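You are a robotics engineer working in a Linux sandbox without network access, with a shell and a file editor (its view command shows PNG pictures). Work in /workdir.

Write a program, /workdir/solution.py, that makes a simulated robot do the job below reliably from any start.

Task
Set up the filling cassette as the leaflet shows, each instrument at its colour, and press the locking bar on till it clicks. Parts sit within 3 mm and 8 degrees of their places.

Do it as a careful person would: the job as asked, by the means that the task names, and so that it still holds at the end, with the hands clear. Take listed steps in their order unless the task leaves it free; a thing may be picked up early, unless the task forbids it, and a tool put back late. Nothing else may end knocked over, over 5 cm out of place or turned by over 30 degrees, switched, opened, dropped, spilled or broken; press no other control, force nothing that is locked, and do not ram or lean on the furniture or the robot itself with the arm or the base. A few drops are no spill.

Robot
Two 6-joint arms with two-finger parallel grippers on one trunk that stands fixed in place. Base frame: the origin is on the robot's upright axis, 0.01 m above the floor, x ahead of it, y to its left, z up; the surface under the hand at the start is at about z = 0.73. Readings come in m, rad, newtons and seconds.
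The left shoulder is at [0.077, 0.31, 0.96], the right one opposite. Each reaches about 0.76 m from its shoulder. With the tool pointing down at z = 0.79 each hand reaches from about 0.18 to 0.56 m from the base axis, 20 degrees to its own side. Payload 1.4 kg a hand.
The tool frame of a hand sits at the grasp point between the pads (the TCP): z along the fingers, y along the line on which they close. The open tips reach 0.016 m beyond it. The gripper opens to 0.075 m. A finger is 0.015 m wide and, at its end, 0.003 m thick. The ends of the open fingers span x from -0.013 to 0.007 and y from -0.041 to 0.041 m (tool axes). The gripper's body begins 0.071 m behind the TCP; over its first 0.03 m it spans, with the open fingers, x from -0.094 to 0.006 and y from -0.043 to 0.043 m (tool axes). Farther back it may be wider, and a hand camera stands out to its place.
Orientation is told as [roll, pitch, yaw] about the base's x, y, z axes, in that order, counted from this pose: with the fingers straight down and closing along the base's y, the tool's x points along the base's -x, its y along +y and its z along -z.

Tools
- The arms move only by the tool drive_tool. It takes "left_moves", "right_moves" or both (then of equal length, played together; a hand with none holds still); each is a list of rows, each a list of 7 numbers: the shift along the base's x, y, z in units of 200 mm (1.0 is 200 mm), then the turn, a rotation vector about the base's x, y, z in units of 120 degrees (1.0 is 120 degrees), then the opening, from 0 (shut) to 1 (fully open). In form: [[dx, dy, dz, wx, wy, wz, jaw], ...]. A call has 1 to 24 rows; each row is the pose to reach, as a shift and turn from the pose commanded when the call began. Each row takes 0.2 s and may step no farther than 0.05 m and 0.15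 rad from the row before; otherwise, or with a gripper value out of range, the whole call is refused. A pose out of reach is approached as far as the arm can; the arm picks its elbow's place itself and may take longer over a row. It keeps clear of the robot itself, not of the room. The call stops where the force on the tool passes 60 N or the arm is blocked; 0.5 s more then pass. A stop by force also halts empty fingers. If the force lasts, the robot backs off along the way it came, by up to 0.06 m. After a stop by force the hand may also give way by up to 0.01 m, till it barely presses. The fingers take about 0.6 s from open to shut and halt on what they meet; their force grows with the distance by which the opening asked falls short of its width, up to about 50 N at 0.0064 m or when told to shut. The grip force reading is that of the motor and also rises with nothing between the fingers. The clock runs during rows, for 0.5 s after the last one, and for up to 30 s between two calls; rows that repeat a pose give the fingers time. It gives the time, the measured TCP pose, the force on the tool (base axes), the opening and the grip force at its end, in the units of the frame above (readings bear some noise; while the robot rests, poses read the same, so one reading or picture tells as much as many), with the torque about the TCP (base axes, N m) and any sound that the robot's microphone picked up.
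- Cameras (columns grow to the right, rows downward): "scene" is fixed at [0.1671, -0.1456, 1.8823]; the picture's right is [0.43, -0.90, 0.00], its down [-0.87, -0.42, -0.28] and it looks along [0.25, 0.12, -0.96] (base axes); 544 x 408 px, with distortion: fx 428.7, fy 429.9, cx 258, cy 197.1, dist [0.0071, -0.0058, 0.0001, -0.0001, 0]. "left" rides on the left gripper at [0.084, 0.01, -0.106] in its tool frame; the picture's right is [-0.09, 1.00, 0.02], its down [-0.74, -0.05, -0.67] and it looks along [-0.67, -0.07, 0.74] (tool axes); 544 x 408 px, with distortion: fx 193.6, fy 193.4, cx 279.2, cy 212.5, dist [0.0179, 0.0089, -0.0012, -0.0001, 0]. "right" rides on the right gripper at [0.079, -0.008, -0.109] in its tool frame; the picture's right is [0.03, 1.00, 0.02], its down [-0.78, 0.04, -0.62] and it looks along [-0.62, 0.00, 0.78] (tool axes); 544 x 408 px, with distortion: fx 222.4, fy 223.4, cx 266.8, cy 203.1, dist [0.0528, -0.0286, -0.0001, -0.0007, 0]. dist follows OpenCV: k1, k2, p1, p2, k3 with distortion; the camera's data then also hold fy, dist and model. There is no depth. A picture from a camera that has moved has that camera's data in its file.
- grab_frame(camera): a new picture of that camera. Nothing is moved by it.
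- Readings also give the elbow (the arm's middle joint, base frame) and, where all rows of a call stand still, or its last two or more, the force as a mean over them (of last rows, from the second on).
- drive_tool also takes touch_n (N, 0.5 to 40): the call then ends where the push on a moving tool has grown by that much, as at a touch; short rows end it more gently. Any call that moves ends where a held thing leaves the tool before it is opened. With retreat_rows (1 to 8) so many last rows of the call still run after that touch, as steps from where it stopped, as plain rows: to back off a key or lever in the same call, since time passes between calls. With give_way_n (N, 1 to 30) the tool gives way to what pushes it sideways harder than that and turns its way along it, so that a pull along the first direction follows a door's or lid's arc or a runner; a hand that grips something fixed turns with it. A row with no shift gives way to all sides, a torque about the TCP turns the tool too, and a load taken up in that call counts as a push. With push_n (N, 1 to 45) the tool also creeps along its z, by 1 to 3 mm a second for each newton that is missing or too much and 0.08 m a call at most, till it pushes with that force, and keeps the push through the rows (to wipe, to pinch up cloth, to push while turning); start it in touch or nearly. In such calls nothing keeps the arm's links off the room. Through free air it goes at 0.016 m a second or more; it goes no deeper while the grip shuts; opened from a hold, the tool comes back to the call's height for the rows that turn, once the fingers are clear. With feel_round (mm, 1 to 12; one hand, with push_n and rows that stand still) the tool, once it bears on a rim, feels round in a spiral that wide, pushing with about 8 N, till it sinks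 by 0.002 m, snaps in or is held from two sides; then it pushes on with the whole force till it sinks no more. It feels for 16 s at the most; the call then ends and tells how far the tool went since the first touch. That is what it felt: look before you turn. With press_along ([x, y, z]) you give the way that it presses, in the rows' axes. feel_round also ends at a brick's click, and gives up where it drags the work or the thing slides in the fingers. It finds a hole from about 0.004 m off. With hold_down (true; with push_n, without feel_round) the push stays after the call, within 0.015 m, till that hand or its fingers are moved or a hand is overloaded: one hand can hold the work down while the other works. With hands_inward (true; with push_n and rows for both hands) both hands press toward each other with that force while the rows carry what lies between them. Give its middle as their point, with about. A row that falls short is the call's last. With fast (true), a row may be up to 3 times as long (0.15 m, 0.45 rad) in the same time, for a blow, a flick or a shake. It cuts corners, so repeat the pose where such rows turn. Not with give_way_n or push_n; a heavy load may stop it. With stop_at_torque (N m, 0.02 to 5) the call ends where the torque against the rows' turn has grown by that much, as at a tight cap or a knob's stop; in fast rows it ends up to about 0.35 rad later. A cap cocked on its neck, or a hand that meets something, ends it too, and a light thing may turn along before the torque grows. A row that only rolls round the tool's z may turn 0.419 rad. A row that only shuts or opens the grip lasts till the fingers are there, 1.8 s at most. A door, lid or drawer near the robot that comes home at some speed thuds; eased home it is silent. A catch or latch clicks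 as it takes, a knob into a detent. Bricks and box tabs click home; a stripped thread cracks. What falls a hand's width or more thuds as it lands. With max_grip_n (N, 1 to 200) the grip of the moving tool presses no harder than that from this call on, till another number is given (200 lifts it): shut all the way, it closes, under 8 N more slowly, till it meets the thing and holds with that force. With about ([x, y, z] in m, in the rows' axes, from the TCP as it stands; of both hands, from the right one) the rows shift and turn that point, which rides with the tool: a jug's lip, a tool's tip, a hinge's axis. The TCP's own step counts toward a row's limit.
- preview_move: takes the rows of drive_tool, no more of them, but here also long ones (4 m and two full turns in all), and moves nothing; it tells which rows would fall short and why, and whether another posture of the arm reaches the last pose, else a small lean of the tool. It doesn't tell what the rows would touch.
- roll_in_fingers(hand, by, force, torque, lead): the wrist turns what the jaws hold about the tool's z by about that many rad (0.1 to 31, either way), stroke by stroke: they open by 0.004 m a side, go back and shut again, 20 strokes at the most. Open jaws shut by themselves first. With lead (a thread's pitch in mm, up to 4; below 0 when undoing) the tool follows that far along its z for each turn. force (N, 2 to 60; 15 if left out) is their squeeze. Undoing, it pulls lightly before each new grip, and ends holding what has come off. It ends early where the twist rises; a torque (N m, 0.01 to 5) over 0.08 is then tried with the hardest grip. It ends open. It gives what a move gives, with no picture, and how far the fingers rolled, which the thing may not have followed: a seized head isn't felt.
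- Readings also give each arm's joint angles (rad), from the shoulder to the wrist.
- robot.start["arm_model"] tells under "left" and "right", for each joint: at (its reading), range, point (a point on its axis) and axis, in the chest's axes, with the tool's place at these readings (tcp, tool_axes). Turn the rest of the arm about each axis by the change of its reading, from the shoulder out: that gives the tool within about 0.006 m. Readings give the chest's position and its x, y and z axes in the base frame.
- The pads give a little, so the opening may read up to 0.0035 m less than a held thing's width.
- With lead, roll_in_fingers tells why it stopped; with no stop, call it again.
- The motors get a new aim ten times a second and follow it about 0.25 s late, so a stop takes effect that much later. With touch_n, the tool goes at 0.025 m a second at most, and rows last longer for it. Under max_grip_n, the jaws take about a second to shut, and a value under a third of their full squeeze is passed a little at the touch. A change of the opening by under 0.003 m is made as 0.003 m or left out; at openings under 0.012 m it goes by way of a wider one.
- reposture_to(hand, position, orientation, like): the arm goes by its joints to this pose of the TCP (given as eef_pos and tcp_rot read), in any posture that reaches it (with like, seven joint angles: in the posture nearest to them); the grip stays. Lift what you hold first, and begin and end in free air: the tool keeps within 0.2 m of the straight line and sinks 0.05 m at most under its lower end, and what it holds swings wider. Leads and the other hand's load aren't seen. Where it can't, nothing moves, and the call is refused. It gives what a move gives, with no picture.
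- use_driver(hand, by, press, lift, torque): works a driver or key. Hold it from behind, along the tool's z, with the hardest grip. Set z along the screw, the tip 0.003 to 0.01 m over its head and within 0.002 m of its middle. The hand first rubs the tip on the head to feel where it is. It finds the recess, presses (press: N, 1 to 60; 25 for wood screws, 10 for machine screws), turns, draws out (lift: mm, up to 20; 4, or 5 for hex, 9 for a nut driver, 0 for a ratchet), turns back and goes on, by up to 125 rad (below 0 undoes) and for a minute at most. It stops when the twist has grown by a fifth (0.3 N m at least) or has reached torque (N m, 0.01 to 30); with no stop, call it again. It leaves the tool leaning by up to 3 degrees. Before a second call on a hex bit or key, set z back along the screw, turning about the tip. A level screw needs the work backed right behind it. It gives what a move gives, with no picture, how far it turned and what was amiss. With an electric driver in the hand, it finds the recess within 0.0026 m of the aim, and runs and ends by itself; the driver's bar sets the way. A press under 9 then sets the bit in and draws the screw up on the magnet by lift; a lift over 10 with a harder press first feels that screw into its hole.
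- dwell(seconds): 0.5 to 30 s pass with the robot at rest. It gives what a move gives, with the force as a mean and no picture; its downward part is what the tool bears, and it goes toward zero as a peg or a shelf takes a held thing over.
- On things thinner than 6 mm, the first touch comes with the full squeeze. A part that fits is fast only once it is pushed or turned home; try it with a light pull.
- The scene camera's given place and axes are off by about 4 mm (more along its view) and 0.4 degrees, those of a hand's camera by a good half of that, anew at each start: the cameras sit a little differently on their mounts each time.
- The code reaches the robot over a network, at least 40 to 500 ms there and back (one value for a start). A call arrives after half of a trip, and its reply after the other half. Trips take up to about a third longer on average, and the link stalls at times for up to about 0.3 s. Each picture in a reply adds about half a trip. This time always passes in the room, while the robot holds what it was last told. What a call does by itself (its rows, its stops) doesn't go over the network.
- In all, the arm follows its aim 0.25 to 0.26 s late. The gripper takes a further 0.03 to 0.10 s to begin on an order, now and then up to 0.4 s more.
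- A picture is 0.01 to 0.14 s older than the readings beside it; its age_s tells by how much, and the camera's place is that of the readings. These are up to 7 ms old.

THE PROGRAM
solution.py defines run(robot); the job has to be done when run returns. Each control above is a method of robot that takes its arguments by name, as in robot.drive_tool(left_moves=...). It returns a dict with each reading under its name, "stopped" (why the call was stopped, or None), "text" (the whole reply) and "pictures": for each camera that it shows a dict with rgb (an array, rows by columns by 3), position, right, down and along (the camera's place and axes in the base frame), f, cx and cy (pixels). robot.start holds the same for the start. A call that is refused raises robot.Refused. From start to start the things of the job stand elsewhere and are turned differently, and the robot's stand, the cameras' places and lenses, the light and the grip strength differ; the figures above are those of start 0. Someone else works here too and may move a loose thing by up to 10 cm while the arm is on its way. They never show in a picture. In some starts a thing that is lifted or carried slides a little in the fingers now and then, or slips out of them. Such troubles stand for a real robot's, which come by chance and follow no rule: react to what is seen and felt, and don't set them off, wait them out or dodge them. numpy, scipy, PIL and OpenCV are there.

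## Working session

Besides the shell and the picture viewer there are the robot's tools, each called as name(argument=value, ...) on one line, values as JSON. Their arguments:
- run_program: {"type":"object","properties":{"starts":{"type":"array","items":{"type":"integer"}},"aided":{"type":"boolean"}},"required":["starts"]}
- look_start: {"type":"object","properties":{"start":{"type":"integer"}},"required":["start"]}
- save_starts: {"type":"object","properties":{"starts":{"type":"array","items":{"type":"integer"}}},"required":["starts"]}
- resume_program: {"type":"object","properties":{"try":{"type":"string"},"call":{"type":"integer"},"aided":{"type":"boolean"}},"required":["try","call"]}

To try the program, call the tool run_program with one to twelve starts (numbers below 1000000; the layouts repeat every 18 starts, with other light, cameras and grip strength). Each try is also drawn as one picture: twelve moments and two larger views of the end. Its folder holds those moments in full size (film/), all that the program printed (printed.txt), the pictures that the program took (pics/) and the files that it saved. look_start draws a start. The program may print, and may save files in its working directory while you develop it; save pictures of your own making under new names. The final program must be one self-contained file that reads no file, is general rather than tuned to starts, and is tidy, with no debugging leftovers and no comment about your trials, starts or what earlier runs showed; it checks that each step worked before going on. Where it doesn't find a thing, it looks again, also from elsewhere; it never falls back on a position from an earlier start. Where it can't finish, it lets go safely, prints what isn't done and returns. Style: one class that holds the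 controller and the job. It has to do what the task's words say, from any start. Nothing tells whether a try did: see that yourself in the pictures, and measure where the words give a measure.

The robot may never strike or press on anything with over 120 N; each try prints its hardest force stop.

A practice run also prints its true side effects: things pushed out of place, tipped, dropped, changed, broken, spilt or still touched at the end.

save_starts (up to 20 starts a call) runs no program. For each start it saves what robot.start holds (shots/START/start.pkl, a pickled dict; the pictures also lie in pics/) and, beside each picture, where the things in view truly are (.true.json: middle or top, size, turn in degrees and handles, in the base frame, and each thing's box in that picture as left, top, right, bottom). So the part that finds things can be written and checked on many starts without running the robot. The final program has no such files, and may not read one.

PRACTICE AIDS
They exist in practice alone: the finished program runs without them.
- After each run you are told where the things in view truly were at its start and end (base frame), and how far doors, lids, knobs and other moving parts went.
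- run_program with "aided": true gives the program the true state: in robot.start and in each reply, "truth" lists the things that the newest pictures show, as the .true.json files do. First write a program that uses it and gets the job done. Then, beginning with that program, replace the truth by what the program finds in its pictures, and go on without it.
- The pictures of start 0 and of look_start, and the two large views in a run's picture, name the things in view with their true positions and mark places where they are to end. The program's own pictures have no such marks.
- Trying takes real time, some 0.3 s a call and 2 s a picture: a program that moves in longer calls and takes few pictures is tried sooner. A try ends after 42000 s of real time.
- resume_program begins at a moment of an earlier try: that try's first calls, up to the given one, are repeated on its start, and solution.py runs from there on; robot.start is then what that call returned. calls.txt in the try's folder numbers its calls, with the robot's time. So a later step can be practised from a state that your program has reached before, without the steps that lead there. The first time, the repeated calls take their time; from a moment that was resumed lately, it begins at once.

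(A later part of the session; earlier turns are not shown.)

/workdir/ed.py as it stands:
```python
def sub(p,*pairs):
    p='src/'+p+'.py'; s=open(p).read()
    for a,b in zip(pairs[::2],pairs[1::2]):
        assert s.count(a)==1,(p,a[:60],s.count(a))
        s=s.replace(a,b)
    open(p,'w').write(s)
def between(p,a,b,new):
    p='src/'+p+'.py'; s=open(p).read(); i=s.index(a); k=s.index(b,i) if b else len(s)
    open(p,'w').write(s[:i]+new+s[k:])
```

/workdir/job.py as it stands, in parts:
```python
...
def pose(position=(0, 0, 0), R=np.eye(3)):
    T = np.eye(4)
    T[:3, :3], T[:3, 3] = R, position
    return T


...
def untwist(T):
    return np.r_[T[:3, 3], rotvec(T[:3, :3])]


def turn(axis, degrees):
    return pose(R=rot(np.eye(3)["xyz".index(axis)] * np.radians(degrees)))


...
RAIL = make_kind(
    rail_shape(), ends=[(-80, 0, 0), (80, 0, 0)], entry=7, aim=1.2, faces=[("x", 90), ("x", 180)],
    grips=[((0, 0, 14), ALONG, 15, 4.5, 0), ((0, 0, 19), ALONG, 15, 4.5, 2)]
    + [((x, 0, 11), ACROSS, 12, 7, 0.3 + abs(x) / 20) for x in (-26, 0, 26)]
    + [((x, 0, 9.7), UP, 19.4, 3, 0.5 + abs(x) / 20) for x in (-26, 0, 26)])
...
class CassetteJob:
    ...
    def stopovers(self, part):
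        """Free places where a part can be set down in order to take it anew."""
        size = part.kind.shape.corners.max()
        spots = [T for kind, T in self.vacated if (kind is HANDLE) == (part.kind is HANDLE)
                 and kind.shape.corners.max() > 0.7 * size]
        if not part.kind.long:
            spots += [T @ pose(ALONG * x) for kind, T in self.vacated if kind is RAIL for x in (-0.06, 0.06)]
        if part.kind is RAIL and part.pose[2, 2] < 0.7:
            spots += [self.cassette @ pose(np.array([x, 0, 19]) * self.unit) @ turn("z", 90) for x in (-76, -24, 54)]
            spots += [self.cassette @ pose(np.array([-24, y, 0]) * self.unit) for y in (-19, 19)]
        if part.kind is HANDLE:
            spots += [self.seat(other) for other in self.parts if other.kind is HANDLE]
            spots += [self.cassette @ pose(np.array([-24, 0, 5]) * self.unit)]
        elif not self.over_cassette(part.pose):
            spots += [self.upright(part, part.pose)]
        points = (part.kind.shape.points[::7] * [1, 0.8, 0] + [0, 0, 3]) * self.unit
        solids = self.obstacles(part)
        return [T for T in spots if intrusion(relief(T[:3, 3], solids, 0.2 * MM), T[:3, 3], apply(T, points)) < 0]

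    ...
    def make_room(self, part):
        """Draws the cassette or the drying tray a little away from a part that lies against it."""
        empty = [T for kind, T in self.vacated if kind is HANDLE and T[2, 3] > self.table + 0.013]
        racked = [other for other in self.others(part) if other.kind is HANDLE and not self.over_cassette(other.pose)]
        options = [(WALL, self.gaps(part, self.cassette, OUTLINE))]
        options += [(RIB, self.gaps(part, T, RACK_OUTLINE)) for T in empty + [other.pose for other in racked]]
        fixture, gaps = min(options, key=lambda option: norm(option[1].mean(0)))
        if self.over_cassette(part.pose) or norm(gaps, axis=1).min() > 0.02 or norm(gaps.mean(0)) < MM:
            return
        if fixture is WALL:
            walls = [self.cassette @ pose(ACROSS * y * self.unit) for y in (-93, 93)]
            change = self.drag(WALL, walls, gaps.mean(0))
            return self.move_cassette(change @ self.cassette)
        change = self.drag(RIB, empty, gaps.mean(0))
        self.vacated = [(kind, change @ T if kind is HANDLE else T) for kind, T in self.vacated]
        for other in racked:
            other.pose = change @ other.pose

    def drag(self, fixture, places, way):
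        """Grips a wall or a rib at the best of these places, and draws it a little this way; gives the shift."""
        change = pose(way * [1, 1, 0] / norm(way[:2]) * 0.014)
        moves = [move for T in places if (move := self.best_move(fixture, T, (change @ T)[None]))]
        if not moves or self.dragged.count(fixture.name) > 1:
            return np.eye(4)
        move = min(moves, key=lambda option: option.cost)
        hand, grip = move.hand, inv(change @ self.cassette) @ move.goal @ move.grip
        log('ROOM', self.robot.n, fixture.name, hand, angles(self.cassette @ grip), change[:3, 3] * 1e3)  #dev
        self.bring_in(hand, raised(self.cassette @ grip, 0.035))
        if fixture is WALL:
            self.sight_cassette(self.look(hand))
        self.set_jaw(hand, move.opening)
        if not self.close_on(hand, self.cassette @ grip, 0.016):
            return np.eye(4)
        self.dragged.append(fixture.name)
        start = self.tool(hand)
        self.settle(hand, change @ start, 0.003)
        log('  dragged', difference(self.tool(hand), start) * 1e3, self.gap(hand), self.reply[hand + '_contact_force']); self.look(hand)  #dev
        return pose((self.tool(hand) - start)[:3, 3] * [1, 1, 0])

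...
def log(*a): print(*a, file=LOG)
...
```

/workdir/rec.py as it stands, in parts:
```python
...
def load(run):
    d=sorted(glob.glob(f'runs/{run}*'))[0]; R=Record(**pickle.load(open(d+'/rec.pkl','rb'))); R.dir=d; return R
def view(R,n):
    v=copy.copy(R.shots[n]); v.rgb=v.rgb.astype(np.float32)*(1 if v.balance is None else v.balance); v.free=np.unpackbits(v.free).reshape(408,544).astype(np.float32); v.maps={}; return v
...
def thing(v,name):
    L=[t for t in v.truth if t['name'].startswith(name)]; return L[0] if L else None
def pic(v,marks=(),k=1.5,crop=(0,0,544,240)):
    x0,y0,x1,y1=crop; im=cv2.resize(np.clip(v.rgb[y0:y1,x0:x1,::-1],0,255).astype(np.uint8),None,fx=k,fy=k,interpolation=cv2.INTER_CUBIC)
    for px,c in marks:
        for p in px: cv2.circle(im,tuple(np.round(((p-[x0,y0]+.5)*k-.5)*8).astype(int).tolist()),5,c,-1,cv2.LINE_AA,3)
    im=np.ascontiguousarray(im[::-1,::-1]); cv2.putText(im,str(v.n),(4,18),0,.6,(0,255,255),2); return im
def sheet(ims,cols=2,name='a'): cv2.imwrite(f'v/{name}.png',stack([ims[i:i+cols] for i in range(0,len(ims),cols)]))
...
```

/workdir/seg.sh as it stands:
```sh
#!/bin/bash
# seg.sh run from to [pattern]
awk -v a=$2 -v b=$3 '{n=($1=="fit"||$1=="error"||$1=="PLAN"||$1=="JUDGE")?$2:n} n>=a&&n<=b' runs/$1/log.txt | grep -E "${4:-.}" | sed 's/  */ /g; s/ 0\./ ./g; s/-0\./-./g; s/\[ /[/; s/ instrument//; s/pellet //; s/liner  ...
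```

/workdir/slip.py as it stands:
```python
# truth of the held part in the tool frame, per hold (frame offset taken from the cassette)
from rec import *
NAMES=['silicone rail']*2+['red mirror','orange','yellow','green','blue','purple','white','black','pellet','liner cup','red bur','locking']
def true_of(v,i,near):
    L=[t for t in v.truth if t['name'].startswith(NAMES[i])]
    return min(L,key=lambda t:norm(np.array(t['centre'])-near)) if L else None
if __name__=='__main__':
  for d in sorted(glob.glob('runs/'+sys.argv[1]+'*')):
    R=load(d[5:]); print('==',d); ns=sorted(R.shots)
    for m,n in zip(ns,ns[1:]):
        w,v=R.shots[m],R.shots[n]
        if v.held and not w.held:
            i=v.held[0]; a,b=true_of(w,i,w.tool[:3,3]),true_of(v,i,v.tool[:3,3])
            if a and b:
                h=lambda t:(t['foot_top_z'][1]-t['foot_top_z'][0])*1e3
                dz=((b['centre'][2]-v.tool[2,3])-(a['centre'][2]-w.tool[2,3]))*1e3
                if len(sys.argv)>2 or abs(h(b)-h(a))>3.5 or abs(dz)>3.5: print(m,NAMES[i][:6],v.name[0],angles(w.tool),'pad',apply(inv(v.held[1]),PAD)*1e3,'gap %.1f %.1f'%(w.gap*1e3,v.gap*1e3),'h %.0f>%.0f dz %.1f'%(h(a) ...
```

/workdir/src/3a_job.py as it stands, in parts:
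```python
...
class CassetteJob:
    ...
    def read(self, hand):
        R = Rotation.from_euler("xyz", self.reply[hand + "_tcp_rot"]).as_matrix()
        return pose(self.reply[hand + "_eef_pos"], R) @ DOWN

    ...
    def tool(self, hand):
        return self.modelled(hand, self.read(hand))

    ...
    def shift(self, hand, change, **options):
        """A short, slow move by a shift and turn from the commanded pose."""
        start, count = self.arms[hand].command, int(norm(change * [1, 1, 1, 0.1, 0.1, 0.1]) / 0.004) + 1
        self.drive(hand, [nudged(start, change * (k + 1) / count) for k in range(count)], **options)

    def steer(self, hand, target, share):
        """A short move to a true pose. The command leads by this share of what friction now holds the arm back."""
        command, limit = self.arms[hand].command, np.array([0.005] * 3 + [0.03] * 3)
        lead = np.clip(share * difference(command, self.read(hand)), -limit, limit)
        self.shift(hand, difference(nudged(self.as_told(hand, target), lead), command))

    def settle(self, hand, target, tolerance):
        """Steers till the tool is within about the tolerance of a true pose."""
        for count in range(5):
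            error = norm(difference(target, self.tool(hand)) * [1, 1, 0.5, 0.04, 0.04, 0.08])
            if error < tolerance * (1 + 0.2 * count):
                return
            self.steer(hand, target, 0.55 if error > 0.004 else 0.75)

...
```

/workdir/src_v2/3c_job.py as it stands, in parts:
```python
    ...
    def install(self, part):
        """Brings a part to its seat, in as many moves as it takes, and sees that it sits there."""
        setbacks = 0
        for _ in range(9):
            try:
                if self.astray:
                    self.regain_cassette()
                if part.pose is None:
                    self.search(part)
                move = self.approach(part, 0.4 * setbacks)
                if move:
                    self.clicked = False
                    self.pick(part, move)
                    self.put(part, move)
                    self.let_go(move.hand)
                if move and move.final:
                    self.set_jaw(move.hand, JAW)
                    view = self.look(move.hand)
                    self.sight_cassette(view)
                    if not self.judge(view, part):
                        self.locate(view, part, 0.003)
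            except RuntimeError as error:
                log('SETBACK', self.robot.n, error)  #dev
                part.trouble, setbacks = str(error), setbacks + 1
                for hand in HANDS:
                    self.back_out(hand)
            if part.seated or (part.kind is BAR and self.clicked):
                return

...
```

run_program(starts=[27,34,24,25,29,20], aided=true)

```text
start 27: the program ran to its end; ended at 553 s after 315 calls; force stops 0; side effects: none; picture: runs/026_start27/film.png
truly, at the start (base frame, m): filling cassette middle [0.494, -0.132, 0.753], turned -95.0 degrees; silicone rail middle [0.435, -0.427, 0.752], turned 90.0 degrees; silicone rail middle [0.49, -0.421, 0.752], turned 87.0 degrees; red mirror middle [0.498, 0.126, 0.756], turned -87.0 degrees; orange explorer middle [0.492, 0.266, 0.756], turned -87.0 degrees; yellow pocket probe middle [0.502, 0.07, 0.756], turned -87.0 degrees; green excavator middle [0.495, 0.21, 0.756], turned -87.0 degrees; blue plugger middle [0.496, 0.182, 0.756], turned -87.0 degrees; purple burnisher middle [0.5, 0.098, 0.756], turned -87.0 degrees; white liner applicator middle [0.493, 0.237, 0.756], turned -87.0 degrees; black composite paddle middle [0.498, 0.153, 0.756], turned -87.0 degrees; red bur stand middle [0.594, -0.361, 0.761], turned 99.0 degrees; liner cup middle [0.596, -0.449, 0.756], turned 13.0 degrees; pellet holder middle [0.57, -0.399, 0.759], turned 164.0 degrees; locking bar middle [0.523, -0.413, 0.752], turned -95.0 degrees; cream fittings tray middle [0.516, -0.423, 0.742], turned -93.0 degrees
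truly, at the end (base frame, m): filling cassette middle [0.494, -0.132, 0.753], turned -95.0 degrees; silicone rail middle [0.458, -0.105, 0.752], turned 85.0 degrees; silicone rail middle [0.535, -0.113, 0.752], turned 85.0 degrees; red mirror middle [0.503, -0.021, 0.756], turned -95.0 degrees; orange explorer middle [0.501, -0.047, 0.756], turned -95.0 degrees; yellow pocket probe middle [0.499, -0.071, 0.756], turned -95.0 degrees; green excavator middle [0.497, -0.097, 0.756], turned -95.0 degrees; blue plugger middle [0.495, 0.191, 0.756], turned -88.0 degrees; purple burnisher middle [0.498, 0.107, 0.756], turned -88.0 degrees; white liner applicator middle [0.494, 0.247, 0.756], turned -88.0 degrees; black composite paddle middle [0.496, 0.163, 0.756], turned -88.0 degrees; red bur stand middle [0.594, -0.361, 0.761], turned 99.0 degrees; liner cup middle [0.596, -0.449, 0.756], turned 13.0 degrees; pellet holder middle [0.57, -0.399, 0.759], turned 164.0 degrees; locking bar middle [0.523, -0.413, 0.752], turned -95.0 degrees; cassette leaflet middle [0.785, -0.106, 0.869], turned -90.0 degrees

real 616 s, 315 calls, 96 pictures, not seated: ['blue instrument', 'purple instrument', 'white instrument', 'black instrument', 'pellet holder', 'liner cup', 'bur stand', 'locking bar']

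start 34: the program ran to its end; ended at 311 s after 148 calls; force stops 0; side effects: none; picture: runs/026_start34/film.png
truly, at the start (base frame, m): filling cassette middle [0.393, -0.106, 0.753], turned -88.0 degrees; silicone rail middle [0.305, -0.424, 0.751], turned 91.0 degrees; silicone rail middle [0.347, -0.399, 0.751], turned 93.0 degrees; red mirror middle [0.378, 0.154, 0.756], turned -91.0 degrees; orange explorer middle [0.382, 0.275, 0.756], turned 89.0 degrees; yellow pocket probe middle [0.377, 0.093, 0.756], turned -91.0 degrees; green excavator middle [0.382, 0.306, 0.756], turned -91.0 degrees; blue plugger middle [0.38, 0.215, 0.756], turned -91.0 degrees; purple burnisher middle [0.378, 0.123, 0.756], turned -91.0 degrees; white liner applicator middle [0.381, 0.246, 0.756], turned 89.0 degrees; black composite paddle middle [0.379, 0.184, 0.756], turned -91.0 degrees; red bur stand middle [0.441, -0.352, 0.76], turned 92.0 degrees; liner cup middle [0.458, -0.422, 0.755], turned -148.0 degrees; pellet holder middle [0.448, -0.476, 0.758], turned 180.0 degrees; locking bar middle [0.396, -0.433, 0.751], turned 94.0 degrees; grey drying tray middle [0.38, 0.199, 0.748], turned -91.0 degrees
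truly, at the end (base frame, m): filling cassette middle [0.393, -0.106, 0.753], turned -88.0 degrees; silicone rail middle [0.35, -0.082, 0.751], turned 92.0 degrees; silicone rail middle [0.434, -0.079, 0.751], turned 92.0 degrees; red mirror middle [0.377, 0.059, 0.74], turned 91.0 degrees; orange explorer middle [0.382, 0.278, 0.756], turned 88.0 degrees; yellow pocket probe middle [0.376, 0.095, 0.756], turned -92.0 degrees; green excavator middle [0.383, 0.308, 0.756], turned -92.0 degrees; blue plugger middle [0.38, 0.218, 0.756], turned -92.0 degrees; purple burnisher middle [0.377, 0.126, 0.756], turned -92.0 degrees; white liner applicator middle [0.381, 0.248, 0.756], turned 88.0 degrees; black composite paddle middle [0.379, 0.186, 0.756], turned -92.0 degrees; liner cup middle [0.458, -0.422, 0.755], turned -148.0 degrees; pellet holder middle [0.448, -0.476, 0.758], turned 180.0 degrees; locking bar middle [0.396, -0.434, 0.751], turned 94.0 degrees; cream fittings tray middle [0.388, -0.42, 0.739], turned -87.0 degrees; grey drying tray middle [0.38, 0.202, 0.748], turned -92.0 degrees
Stopped: no grip brings the red instrument to its place. Not done: red instrument, orange instrument, yellow instrument, green instrument, blue instrument, purple instrument, white instrument, black instrument, pellet holder, liner cup, bur stand, locking bar.
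real 375 s, 148 calls, 48 pictures, not seated: ['red instrument', 'orange instrument', 'yellow instrument', 'green instrument', 'blue instrument', 'purple instrument', 'white instrument', 'black instrument', 'pellet holder', 'liner cup', 'bur stand', 'locking bar']

start 24: the program ran to its end; ended at 556 s after 340 calls; force stops 0; side effects: none; picture: runs/026_start24/film.png
truly, at the start (base frame, m): filling cassette middle [0.527, -0.026, 0.761], turned -83.0 degrees; silicone rail middle [0.463, -0.393, 0.759], turned 100.0 degrees; silicone rail middle [0.494, -0.381, 0.759], turned 98.0 degrees; red mirror middle [0.5, 0.244, 0.764], turned -92.0 degrees; orange explorer middle [0.504, 0.335, 0.764], turned -92.0 degrees; yellow pocket probe middle [0.498, 0.184, 0.764], turned -92.0 degrees; green excavator middle [0.506, 0.395, 0.764], turned -92.0 degrees; blue plugger middle [0.503, 0.305, 0.764], turned -92.0 degrees; purple burnisher middle [0.505, 0.364, 0.764], turned 88.0 degrees; white liner applicator middle [0.499, 0.214, 0.764], turned 88.0 degrees; black composite paddle middle [0.501, 0.274, 0.764], turned -92.0 degrees; red bur stand middle [0.582, -0.289, 0.768], turned 151.0 degrees; liner cup middle [0.591, -0.36, 0.763], turned -59.0 degrees; pellet holder middle [0.616, -0.434, 0.767], turned 88.0 degrees; locking bar middle [0.54, -0.353, 0.759], turned 103.0 degrees; cream fittings tray middle [0.525, -0.366, 0.748], turned -73.0 degrees
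truly, at the end (base frame, m): filling cassette middle [0.529, -0.032, 0.761], turned -82.0 degrees; silicone rail middle [0.484, -0.013, 0.759], turned 97.0 degrees; silicone rail middle [0.567, -0.002, 0.759], turned 97.0 degrees; red mirror middle [0.512, 0.086, 0.764], turned 97.0 degrees; orange explorer middle [0.516, 0.06, 0.764], turned -82.0 degrees; yellow pocket probe middle [0.52, 0.033, 0.764], turned -82.0 degrees; green excavator middle [0.522, 0.006, 0.764], turned -83.0 degrees; white liner applicator middle [0.499, 0.225, 0.764], turned -93.0 degrees; black composite paddle middle [0.502, 0.286, 0.764], turned -93.0 degrees; red bur stand middle [0.582, -0.289, 0.768], turned 151.0 degrees; liner cup middle [0.591, -0.36, 0.763], turned -59.0 degrees; pellet holder middle [0.616, -0.434, 0.767], turned 88.0 degrees; locking bar middle [0.54, -0.353, 0.759], turned 103.0 degrees; grey drying tray middle [0.503, 0.301, 0.756], turned -93.0 degrees; cassette leaflet middle [0.818, -0.035, 0.875], turned -81.0 degrees; cream fittings tray middle [0.525, -0.366, 0.748], turned -73.0 degrees

real 662 s, 340 calls, 105 pictures, not seated: ['blue instrument', 'purple instrument', 'white instrument', 'black instrument', 'pellet holder', 'liner cup', 'bur stand', 'locking bar']

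start 25: the program ran to its end; ended at 486 s after 287 calls; force stops 0; side effects: none; picture: runs/026_start25/film.png
truly, at the start (base frame, m): filling cassette middle [0.358, 0.003, 0.761], turned -87.0 degrees; silicone rail middle [0.311, -0.283, 0.759], turned 91.0 degrees; silicone rail middle [0.355, -0.279, 0.759], turned 87.0 degrees; red mirror middle [0.393, 0.281, 0.764], turned -85.0 degrees; orange explorer middle [0.396, 0.253, 0.764], turned -85.0 degrees; yellow pocket probe middle [0.398, 0.225, 0.764], turned -85.0 degrees; green excavator middle [0.381, 0.421, 0.764], turned -85.0 degrees; blue plugger middle [0.388, 0.338, 0.764], turned -85.0 degrees; purple burnisher middle [0.386, 0.366, 0.764], turned -85.0 degrees; white liner applicator middle [0.383, 0.393, 0.764], turned -85.0 degrees; black composite paddle middle [0.391, 0.309, 0.764], turned -85.0 degrees; red bur stand middle [0.456, -0.222, 0.768], turned 116.0 degrees; liner cup middle [0.442, -0.269, 0.763], turned 9.0 degrees; pellet holder middle [0.446, -0.388, 0.767], turned -39.0 degrees; locking bar middle [0.382, -0.286, 0.759], turned -94.0 degrees; grey drying tray middle [0.389, 0.323, 0.757], turned -85.0 degrees
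truly, at the end (base frame, m): filling cassette middle [0.358, 0.003, 0.761], turned -87.0 degrees; silicone rail middle [0.317, 0.024, 0.76], turned 93.0 degrees; silicone rail middle [0.396, 0.028, 0.76], turned 93.0 degrees; red mirror middle [0.351, 0.115, 0.764], turned -87.0 degrees; orange explorer middle [0.354, 0.09, 0.764], turned -87.0 degrees; yellow pocket probe middle [0.354, 0.065, 0.764], turned -87.0 degrees; green excavator middle [0.356, 0.039, 0.764], turned -87.0 degrees; blue plugger middle [0.389, 0.339, 0.764], turned -85.0 degrees; black composite paddle middle [0.391, 0.31, 0.764], turned -85.0 degrees; red bur stand middle [0.456, -0.222, 0.768], turned 116.0 degrees; liner cup middle [0.442, -0.269, 0.763], turned 9.0 degrees; pellet holder middle [0.446, -0.388, 0.767], turned -39.0 degrees; locking bar middle [0.382, -0.286, 0.759], turned -94.0 degrees; cassette leaflet middle [0.664, -0.007, 0.877], turned -94.0 degrees; grey drying tray middle [0.39, 0.324, 0.757], turned -85.0 degrees; cream fittings tray middle [0.385, -0.3, 0.749], turned -91.0 degrees

real 605 s, 287 calls, 83 pictures, not seated: ['blue instrument', 'purple instrument', 'white instrument', 'black instrument', 'pellet holder', 'liner cup', 'bur stand', 'locking bar']

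start 29: the program ran to its end; ended at 566 s after 321 calls; force stops 0; side effects: none; picture: runs/026_start29/film.png
truly, at the start (base frame, m): filling cassette middle [0.479, -0.121, 0.749], turned 178.0 degrees; silicone rail middle [0.424, -0.468, 0.748], turned 92.0 degrees; silicone rail middle [0.478, -0.438, 0.748], turned 90.0 degrees; red mirror middle [0.495, 0.144, 0.752], turned -76.0 degrees; orange explorer middle [0.475, 0.226, 0.752], turned -76.0 degrees; yellow pocket probe middle [0.51, 0.09, 0.752], turned -76.0 degrees; green excavator middle [0.462, 0.28, 0.752], turned -76.0 degrees; blue plugger middle [0.482, 0.199, 0.752], turned -76.0 degrees; purple burnisher middle [0.503, 0.117, 0.752], turned -76.0 degrees; white liner applicator middle [0.469, 0.252, 0.752], turned -76.0 degrees; black composite paddle middle [0.489, 0.171, 0.752], turned -76.0 degrees; red bur stand middle [0.556, -0.377, 0.757], turned -91.0 degrees; liner cup middle [0.572, -0.449, 0.752], turned 16.0 degrees; pellet holder middle [0.552, -0.531, 0.755], turned 173.0 degrees; locking bar middle [0.51, -0.464, 0.748], turned 89.0 degrees; cream fittings tray middle [0.498, -0.454, 0.738], turned -94.0 degrees
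truly, at the end (base frame, m): filling cassette middle [0.479, -0.121, 0.749], turned 178.0 degrees; silicone rail middle [0.504, -0.084, 0.748], turned 178.0 degrees; silicone rail middle [0.501, -0.161, 0.748], turned 178.0 degrees; red mirror middle [0.591, -0.126, 0.752], turned 178.0 degrees; orange explorer middle [0.565, -0.126, 0.752], turned -2.0 degrees; yellow pocket probe middle [0.54, -0.125, 0.752], turned -2.0 degrees; green excavator middle [0.516, -0.124, 0.752], turned -2.0 degrees; blue plugger middle [0.48, 0.21, 0.752], turned -76.0 degrees; purple burnisher middle [0.5, 0.129, 0.752], turned -76.0 degrees; white liner applicator middle [0.467, 0.264, 0.752], turned -76.0 degrees; black composite paddle middle [0.487, 0.183, 0.752], turned -76.0 degrees; red bur stand middle [0.556, -0.377, 0.757], turned -91.0 degrees; liner cup middle [0.572, -0.449, 0.752], turned 16.0 degrees; pellet holder middle [0.552, -0.531, 0.755], turned 173.0 degrees; locking bar middle [0.51, -0.464, 0.748], turned 89.0 degrees; cassette leaflet middle [0.785, -0.196, 0.865], turned -83.0 degrees

real 664 s, 321 calls, 96 pictures, not seated: ['blue instrument', 'purple instrument', 'white instrument', 'black instrument', 'pellet holder', 'liner cup', 'bur stand', 'locking bar']

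start 20: the program ran to its end; ended at 449 s after 267 calls; force stops 0; side effects: none; picture: runs/026_start20/film.png
truly, at the start (base frame, m): filling cassette middle [0.469, 0.002, 0.753], turned -80.0 degrees; silicone rail middle [0.466, -0.325, 0.752], turned 108.0 degrees; silicone rail middle [0.507, -0.329, 0.752], turned 116.0 degrees; red mirror middle [0.457, 0.268, 0.756], turned -103.0 degrees; orange explorer middle [0.475, 0.347, 0.756], turned -103.0 degrees; yellow pocket probe middle [0.446, 0.216, 0.756], turned -103.0 degrees; green excavator middle [0.487, 0.399, 0.756], turned -103.0 degrees; blue plugger middle [0.469, 0.321, 0.756], turned -103.0 degrees; purple burnisher middle [0.451, 0.242, 0.756], turned -103.0 degrees; white liner applicator middle [0.481, 0.372, 0.756], turned -103.0 degrees; black composite paddle middle [0.463, 0.294, 0.756], turned -103.0 degrees; red bur stand middle [0.563, -0.217, 0.761], turned -148.0 degrees; liner cup middle [0.566, -0.283, 0.756], turned 128.0 degrees; pellet holder middle [0.605, -0.368, 0.759], turned -99.0 degrees; locking bar middle [0.535, -0.305, 0.752], turned 111.0 degrees; cream fittings tray middle [0.52, -0.311, 0.742], turned -69.0 degrees
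truly, at the end (base frame, m): filling cassette middle [0.469, 0.002, 0.753], turned -80.0 degrees; silicone rail middle [0.428, 0.018, 0.752], turned 100.0 degrees; silicone rail middle [0.502, 0.031, 0.752], turned 100.0 degrees; red mirror middle [0.451, 0.107, 0.756], turned 100.0 degrees; orange explorer middle [0.455, 0.084, 0.756], turned -81.0 degrees; yellow pocket probe middle [0.46, 0.06, 0.756], turned -81.0 degrees; green excavator middle [0.463, 0.036, 0.756], turned -80.0 degrees; blue plugger middle [0.471, 0.331, 0.756], turned -102.0 degrees; purple burnisher middle [0.454, 0.252, 0.756], turned -102.0 degrees; white liner applicator middle [0.483, 0.383, 0.756], turned -102.0 degrees; black composite paddle middle [0.465, 0.304, 0.756], turned -102.0 degrees; red bur stand middle [0.563, -0.217, 0.761], turned -148.0 degrees; liner cup middle [0.566, -0.283, 0.756], turned 128.0 degrees; pellet holder middle [0.605, -0.368, 0.759], turned -99.0 degrees; locking bar middle [0.535, -0.305, 0.752], turned 111.0 degrees; grey drying tray middle [0.468, 0.317, 0.749], turned -102.0 degrees

real 532 s, 267 calls, 83 pictures, not seated: ['blue instrument', 'purple instrument', 'white instrument', 'black instrument', 'pellet holder', 'liner cup', 'bur stand', 'locking bar']
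```

```bash
cd /workdir && export OMP_NUM_THREADS=1; cp solution_v7.py solution.py; for s in 34 27 24 25 29 20; do echo == $s; grep -E 'ROOM|dragged|SETBACK|DROP' runs/026_start$s/log.txt | grep -v 'for a test' | sed 's/  */ /g' | cut -c1-110; done; ./seg.sh 026_start34 110 150 'PLAN|grasp|found'; python3 - <<'E'
from slip import *
ims=[]
for r in ('026_start24','026_start20','026_start27','026_start34'):
    R=load(r); ns=sorted(R.shots); v=view(R,ns[-2]); print(thing(R.shots[ns[0]],'red m'),thing(v,'red m')); ims.append(pic(v,k=1.5,crop=(0,0,544,260)))
sheet(ims,2)
E
```

```text
== 34
DROP 102 red instrument
ROOM 106 drying tray left yaw -90 pitch 5 roll -0 [ 0. 14. 0.]
 dragged [ -0.1 5.3 -0.3 -42.3 5.8 -3.6] 0.0125 [-3.3, -1.5, 0.2]
SETBACK 117 no grip brings the red instrument to its place
ROOM 122 drying tray left yaw -90 pitch 5 roll -0 [ 0.2 14. 0. ]
 dragged [ 0.7 4.8 -0.5 -44.2 4.9 -1.4] 0.0125 [1.9, -6.0, 6.0]
SETBACK 134 no grip brings the red instrument to its place
SETBACK 139 no grip brings the red instrument to its place
SETBACK 141 no grip brings the red instrument to its place
SETBACK 143 no grip brings the red instrument to its place
SETBACK 145 no grip brings the red instrument to its place
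== 27
DROP 109 red instrument
DROP 152 orange instrument
DROP 192 yellow instrument
DROP 231 green instrument
ROOM 250 drying tray left yaw -87 pitch 5 roll 0 [-0.8 14. 0. ]
 dragged [ 0.5 11.2 0.3 -14.6 -7. -6.1] 0.0114 [3.8, -2.5, -0.7]
SETBACK 260 the fingers met something on their way down
== 24
DROP 103 red instrument
DROP 162 orange instrument
DROP 198 yellow instrument
ROOM 216 drying tray left yaw -93 pitch 5 roll 0 [ 0.7 14. 0. ]
 dragged [ 1.1 13.4 -0.1 -0.2 -3.9 -8.7] 0.0125 [-2.0, -3.5, 3.0]
SETBACK 225 the fingers met something on their way down
DROP 263 green instrument
ROOM 269 cassette right yaw 96 pitch 5 roll 0 [ 1.5 -13.9 -0. ]
 dragged [ 2.1 -10.1 0.1 16.7 -8.4 9.5] 0.003 [4.3, 7.8, 1.4]
SETBACK 281 no grip brings the green instrument to its place
== 25
DROP 110 red instrument
SETBACK 127 the red instrument is not in the fingers
ROOM 146 drying tray left yaw -87 pitch 10 roll -0 [-0.8 14. 0. ]
 dragged [ -0.3 3.9 -0.6 -44.2 0.5 1.4] 0.0116 [-2.0, -3.2, 2.1]
SETBACK 159 the fingers met something on their way down
ROOM 179 drying tray left yaw -87 pitch 5 roll -0 [-0.7 14. 0. ]
 dragged [ -0.4 3.7 -0.5 -49. -0.6 6.9] 0.0116 [-1.4, -4.0, 3.2]
SETBACK 191 the fingers met something on their way down
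== 29
DROP 105 red instrument
DROP 169 orange instrument
ROOM 188 drying tray left yaw -78 pitch 10 roll 0 [-3. 13.7 0. ]
 dragged [ -1.4 11.7 0.2 -15.3 -6.4 -3.8] 0.0115 [3.9, -3.0, -0.1]
SETBACK 198 the fingers met something on their way down
DROP 238 yellow instrument
DROP 284 green instrument
== 20
DROP 101 red instrument
DROP 138 orange instrument
ROOM 156 drying tray left yaw -106 pitch 5 roll -0 [ 3.8 13.5 0. ]
 dragged [ 2.9 11.3 0.1 -5.3 0.6 7.5] 0.0109 [-5.6, -1.0, 0.2]
SETBACK 163 the fingers met something on their way down
DROP 202 yellow instrument
DROP 240 green instrument
 found 122 red [371.1 66.8 742.3] [0. . 1.]
 at grasp [-.5 .1 -1.4 .1 -.6 -.2]
 found 139 red [370.7 66.6 742.6] [0. . 1.]
 found 141 red [371. 66.4 742.2] [0. . 1.]
 found 143 red [371. 66.4 742. ] [0. . 1.]
 found 145 red [371. 66.5 742.4] [0. . 1.]
{'name': 'red mirror', 'centre': [0.5, 0.244, 0.764], 'size': [0.021, 0.172, 0.01], 'yaw': -92.0, 'tilt': 6, 'foot_top_z': [0.758, 0.77]} {'name': 'red mirror', 'centre': [0.512, 0.086, 0.764], 'size': [0.021, 0.172, 0.01], 'yaw': 97.0, 'tilt': 165, 'foot_top_z': [0.756, 0.772]}
{'name': 'red mirror', 'centre': [0.457, 0.268, 0.756], 'size': [0.019, 0.153, 0.009], 'yaw': -103.0, 'tilt': 6, 'foot_top_z': [0.751, 0.762]} {'name': 'red mirror', 'centre': [0.451, 0.107, 0.756], 'size': [0.019, 0.153, 0.009], 'yaw': 100.0, 'tilt': 165, 'foot_top_z': [0.749, 0.763]}
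{'name': 'red mirror', 'centre': [0.498, 0.126, 0.756], 'size': [0.019, 0.16, 0.01], 'yaw': -87.0, 'tilt': 6, 'foot_top_z': [0.751, 0.762]} {'name': 'red mirror', 'centre': [0.503, -0.021, 0.756], 'size': [0.019, 0.16, 0.01], 'yaw': -95.0, 'tilt': 15, 'foot_top_z': [0.749, 0.763]}
{'name': 'red mirror', 'centre': [0.378, 0.154, 0.756], 'size': [0.021, 0.175, 0.011], 'yaw': -91.0, 'tilt': 6, 'foot_top_z': [0.75, 0.763]} {'name': 'red mirror', 'centre': [0.377, 0.059, 0.74], 'size': [0.021, 0.175, 0.011], 'yaw': 91.0, 'tilt': 143, 'foot_top_z': [0.728, 0.753]}
```

View /workdir/v/a.png

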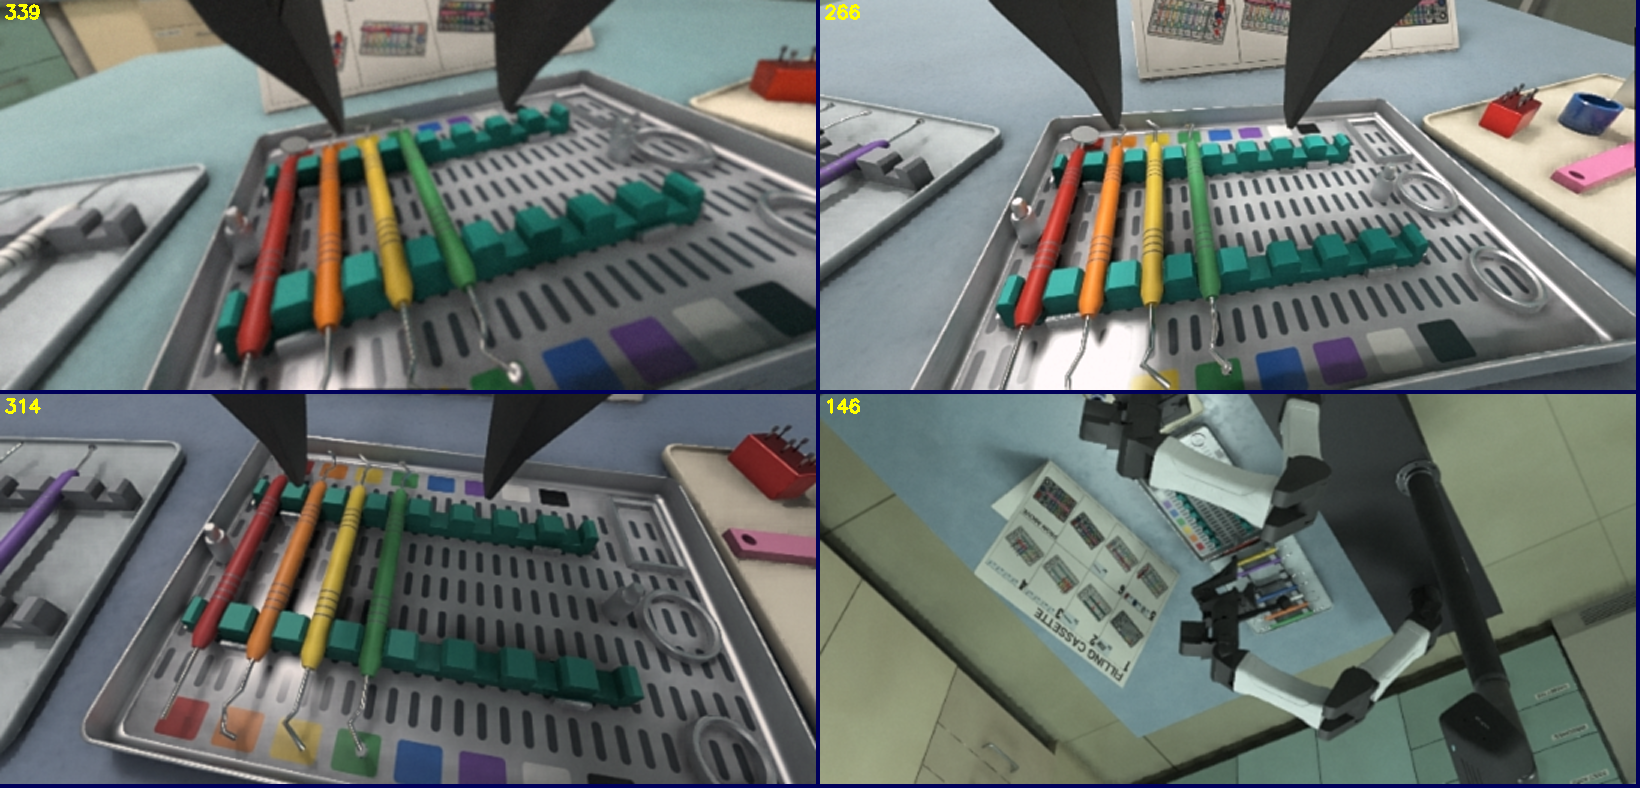

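```bash
cd /workdir && export OMP_NUM_THREADS=1; python3 - <<'E'
from slip import *
R=load('026_start34'); r=R.calls[145][2]; print(r['left_eef_pos'],r['right_eef_pos'])
v=R.shots[146]; cv2.imwrite('v/a.png',v.rgb[...,::-1])
E
python3 - <<'E'
from ed import *
sub('3c_job','''        self.settle(hand, change @ start, 0.003)
''','''        for _ in range(9):
            if norm((self.tool(hand) - start)[:2, 3]) < 0.013:
                self.shift(hand, 0.35 * untwist(change))
        self.steer(hand, self.tool(hand), 0)
''','''        fixture, gaps = min(options, key=lambda option: norm(option[1].mean(0)))
''','''        fixture, gaps = min(options, key=lambda pair: norm(pair[1].mean(0)) + self.dragged.count(pair[0].name) // 2)
''')
E
```

```text
Traceback (most recent call last):
  File "<stdin>", line 2, in <module>
KeyError: 'left_eef_pos'
```

View /workdir/v/a.png

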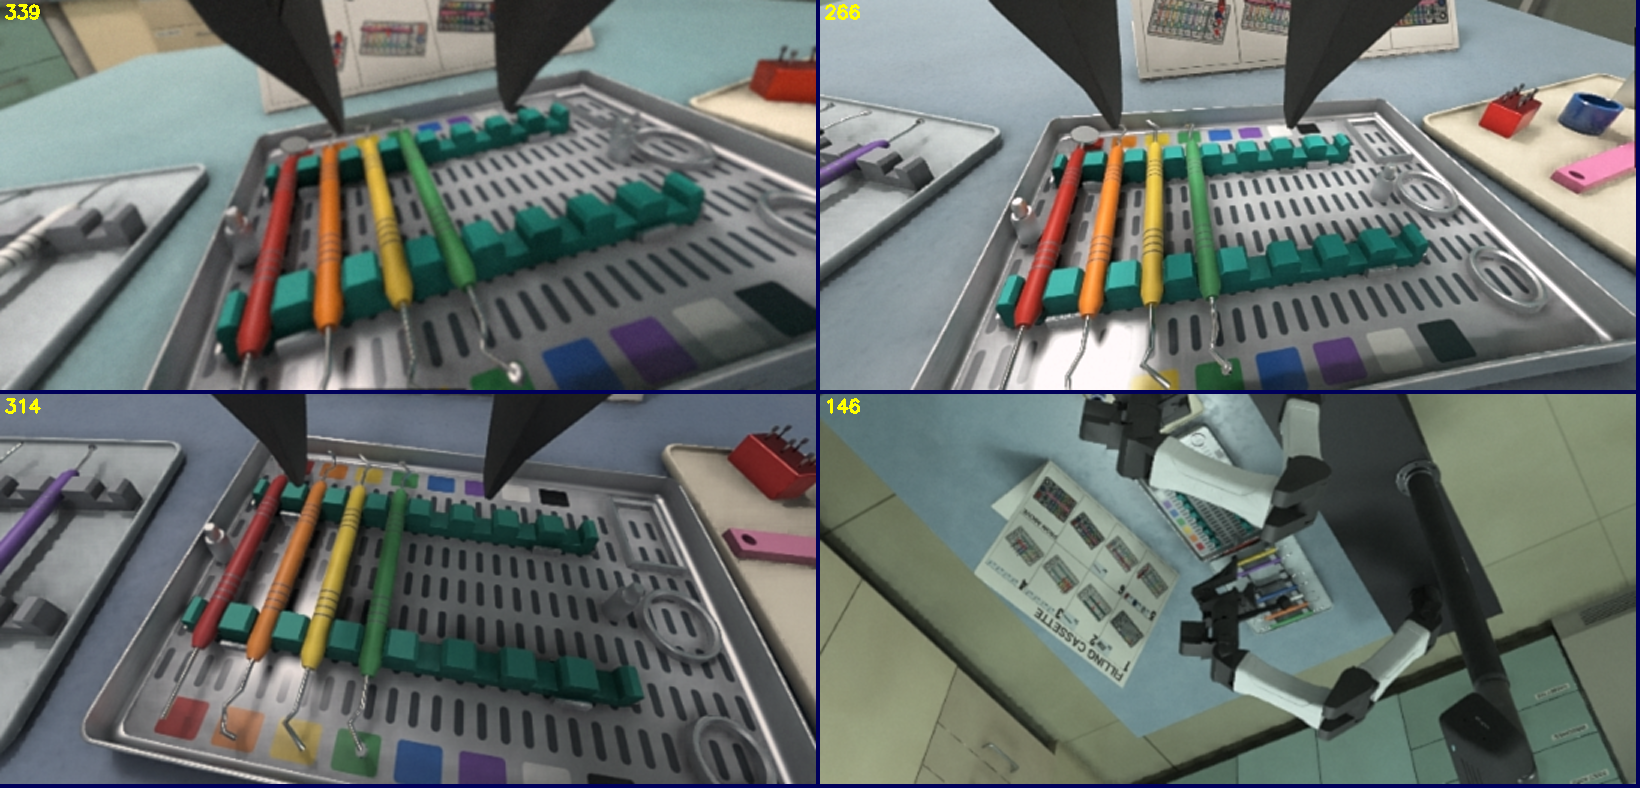

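```bash
cd /workdir && export OMP_NUM_THREADS=1; python3 - <<'E'
from slip import *
R=load('026_start34'); r=R.calls[143][2]; print(r['left_eef_pos'],r['right_eef_pos'],r['right_tcp_rot'])
print(R.shots[146].camera[:3,3])
E
./seg.sh 022_start25 40 200 'PLAN|SETBACK|DROP|found' | head -40; ./seg.sh 022_start26 380 700 'PLAN|SETBACK|DROP|found|gap' | grep -A60 'DROP.*holder' | head -50
```

```text
[0.3833, 0.0479, 0.8538] [0.2337, -0.482, 0.9598] [0.014, 0.018, -0.032]
[-0.2 -1.   2.2]
 found 44 rail [289.5 -290.6 749.7] [0. . 1.]
 found 47 red [391.8 272.5 764.2] [0. . 1.]
 found 47 orange [395.5 243.5 759.8] [0. . 1.]
 found 47 yellow [396.8 214.8 759.8] [0. . 1.]
 found 47 green [390.6 418. 753. ] [0. . 1.]
 found 47 blue [394.7 330.2 752.6] [0. . 1.]
 found 47 white [387.4 385.5 761.4] [0. . 1.]
 found 47 black [393.3 299.7 757.4] [0. . 1.]
 found 49 purple [392.5 360.6 754.4] [0. . 1.]
PLAN 49 rail right yaw -5 pitch 5 roll -0 > yaw 1 pitch 5 roll -0 cost .1 [. . 16.9] 
DROP 62 rail
SETBACK 62 dropped for a test
 found 64 rail [386.2 -136. 775.2] [-. -. -1.]
 found 66 rail [385.7 -134.3 774.2] [-. . -1.]
PLAN 66 rail right yaw 95 pitch 10 roll -0 > yaw 1 pitch 10 roll 48 cost 4.1 [25.4 -. 9.5] [346.5 68.1 785.4]
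PLAN 68 rail right yaw -85 pitch 0 roll -0 > yaw 1 pitch 0 roll -0 cost 4.3 [-25.4 . 10.6] [346.6 17.6 787.3]
PLAN 90 rail left yaw 1 pitch 0 roll 0 > yaw 1 pitch 0 roll -48 cost 2.7 [-. . 10.6] [346.5 19.1 785.4]
PLAN 93 rail left yaw 1 pitch 0 roll 0 > yaw 1 pitch -0 roll -48 cost 2.7 [. . 10.6] [346. 68.1 785.3]
SETBACK 115 no grip brings the rail to its place
 found 117 rail [353.1 53.3 767.5] [-. -. -1.]
 found 119 rail [346.1 54. 775.3] [-. . -1.]
PLAN 119 rail right yaw 1 pitch 5 roll -0 > yaw 1 pitch 5 roll 48 cost 2.8 [-. . 10.] [347.2 68.2 784. ]
SETBACK 144 no grip brings the rail to its place
 found 147 rail [351.9 83.7 769.2] [-. . -1.]
 found 149 rail [344.3 82.3 775.7] [-. . -1.]
PLAN 149 rail right yaw -1 pitch 15 roll -0 > yaw 1 pitch 15 roll 48 cost 3.0 [-. -. 9.] [345.6 18.8 785.6]
SETBACK 171 no grip brings the rail to its place
 found 173 rail [358.5 34. 769.3] [. . -1.]
 found 175 rail [345.7 32.4 776. ] [. -. -1.]
PLAN 175 rail right yaw 1 pitch 5 roll 0 > yaw 1 pitch 5 roll 48 cost 2.7 [. . 10.] [346.5 68.1 785.7]
SETBACK 198 no grip brings the rail to its place
```

```bash
cd /workdir && export OMP_NUM_THREADS=1; cat > railseq.py <<'E'
from slip import *
import re
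for d in sorted(sum([glob.glob('runs/%s*'%r) for r in sys.argv[2:]],[])):
    L=open(d+'/log.txt').read().splitlines(); R=load(d[5:]); out=[]; last=None
    idx={'rail':0,'holder':10,'cup':11,'stand':12,'bar':13}[sys.argv[1]]
    for l in L:
        if l.startswith('PLAN'): last=l if sys.argv[1] in l else None
        if l.startswith('   gap') and last:
            n=int(last.split()[1]); v=R.shots[min(k for k in R.shots if k>n)]; t=true_of(v,idx,v.tool[:3,3]); m=re.findall(r'roll (\S+)',last); g=re.findall(r'\[([^\]]*)\]',last)
            out.append('%d t%s z%.0f r%s>%s %s'%(n,t.get('tilt'),(t['centre'][2]-R.table)*1e3,m[0],m[1],'F' if len(g)<2 else 'h%.0f'%(float(g[1].split()[2])-R.table*1e3))); last=None
    print(d[5:],' | '.join(o for o in out if not (' t0 ' in o and o.endswith('F'))))
E
python3 railseq.py rail 021 022; python3 railseq.py holder 022
```

```text
021_start19 62 t5 z26 r-5>0 F
021_start20 61 t80 z17 r-12>-0 h29 | 81 t90 z29 r-0>-0 h26 | 150 t6 z26 r-6>-0 F
021_start22 100 t5 z25 r-5>-0 F
021_start28 65 t2 z20 r2>-0 F | 122 t9 z28 r8>-0 F
021_start29 63 t7 z25 r3>0 F | 102 t90 z10 r-0>-0 h27 | 126 t1 z32 r-0>0 F
021_start31 63 t6 z28 r-6>0 F | 100 t6 z29 r6>-0 F
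022_start24 
022_start24 
022_start25 
022_start26 380 t90 z18 r-0>-0 F | 424 t90 z18 r5>0 h17
022_start27 
022_start30 553 t90 z14 r-15>-6 h8
022_start32 508 t90 z18 r0>0 h10
022_start34 
022_start35 Traceback (most recent call last):
  File "/workdir/railseq.py", line 10, in <module>
    out.append('%d t%s z%.0f r%s>%s %s'%(n,t.get('tilt'),(t['centre'][2]-R.table)*1e3,m[0],m[1],'F' if len(g)<2 else 'h%.0f'%(float(g[1].split()[2])-R.table*1e3))); last=None
                                           ^^^^^
AttributeError: 'NoneType' object has no attribute 'get'
```

```bash
cd /workdir && export OMP_NUM_THREADS=1; python3 - <<'E'
from ed import *
sub('3b_job','''        if part.kind is RAIL and part.pose[2, 2] < 0.7:
            spots += [self.cassette @ pose(np.array([x, 0, 19]) * self.unit) @ turn("z", 90) for x in (-76, -24, 54)]
''','''        if part.kind is RAIL and abs(part.pose[2, 2]) < 0.7:
            spots += [self.cassette @ pose(np.array([x, 0, 19]) * self.unit) @ turn("z", 90) for x in (-76, -24, 54)]
        if part.kind is RAIL and part.pose[2, 2] < 0.7:
''')
E
./seg.sh 022_start26 360 900 'PLAN|SETBACK|DROP|found|gap|confirm' | grep -v -E 'black|white' | head -60; python3 - <<'E'
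from slip import *
R=load('022_start26'); last=None
for n in sorted(R.shots):
    t=thing(R.shots[n],'pellet')
    if n>360 and t and (t['centre'],t.get('tilt'))!=last: print(n,t['centre'],t['yaw'],t.get('tilt')); last=(t['centre'],t.get('tilt'))
E
```

```text
DROP 366 holder
SETBACK 366 dropped for a test
 found 374 holder [301. -325. 748.6] [-. 1. .]
 confirm 376 [-.55, -.52]
 found 380 holder [629.2 -58.1 737. ] [-. -. 1.]
PLAN 380 holder right yaw 30 pitch 35 roll -0 > yaw -25 pitch 35 roll -0 cost 3.5 [-. -. 23.5] 
 gap -24.5 .0
SETBACK 392 the holder is not in the fingers
 found 397 holder [621.1 88.6 736.9] [-. . 1.]
PLAN 397 holder left yaw -45 pitch 35 roll 0 > yaw -55 pitch 35 roll -0 cost 2.7 [-. . 23.5] 
SETBACK 400 the holder is not where it was
 found 402 holder [594.2 -18.8 734.2] [-. -. 1.]
PLAN 402 holder right yaw 30 pitch 30 roll 0 > yaw 50 pitch 30 roll 0 cost 2.9 [-. -. 23.3] 
PLAN 406 holder right yaw 29 pitch 35 roll 5 > yaw -25 pitch 46 roll -0 cost 5.6 [-.2 -.1 23.4] 
SETBACK 411 the holder has moved
 found 415 holder [585.7 16.6 737.6] [-.1 -. 1. ]
PLAN 415 holder left yaw -15 pitch 30 roll -3 > yaw -55 pitch 35 roll -0 cost 3.1 [-.1 . 23.3] 
SETBACK 421 the holder is not where it was
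SETBACK 422 a pose is out of reach
 found 424 holder [644.1 -69. 751.1] [. 1. -.1]
PLAN 424 holder right yaw 37 pitch 40 roll 5 > yaw -42 pitch 40 roll 0 cost 9.7 [. 5.6 17.9] [ 368.8 -410.4 747.9]
 gap -35.8 .2
SETBACK 437 the holder is not in the fingers
363 [0.531, -0.476, 0.755] -56.0 0
368 [0.413, -0.304, 0.749] 46.0 90
```

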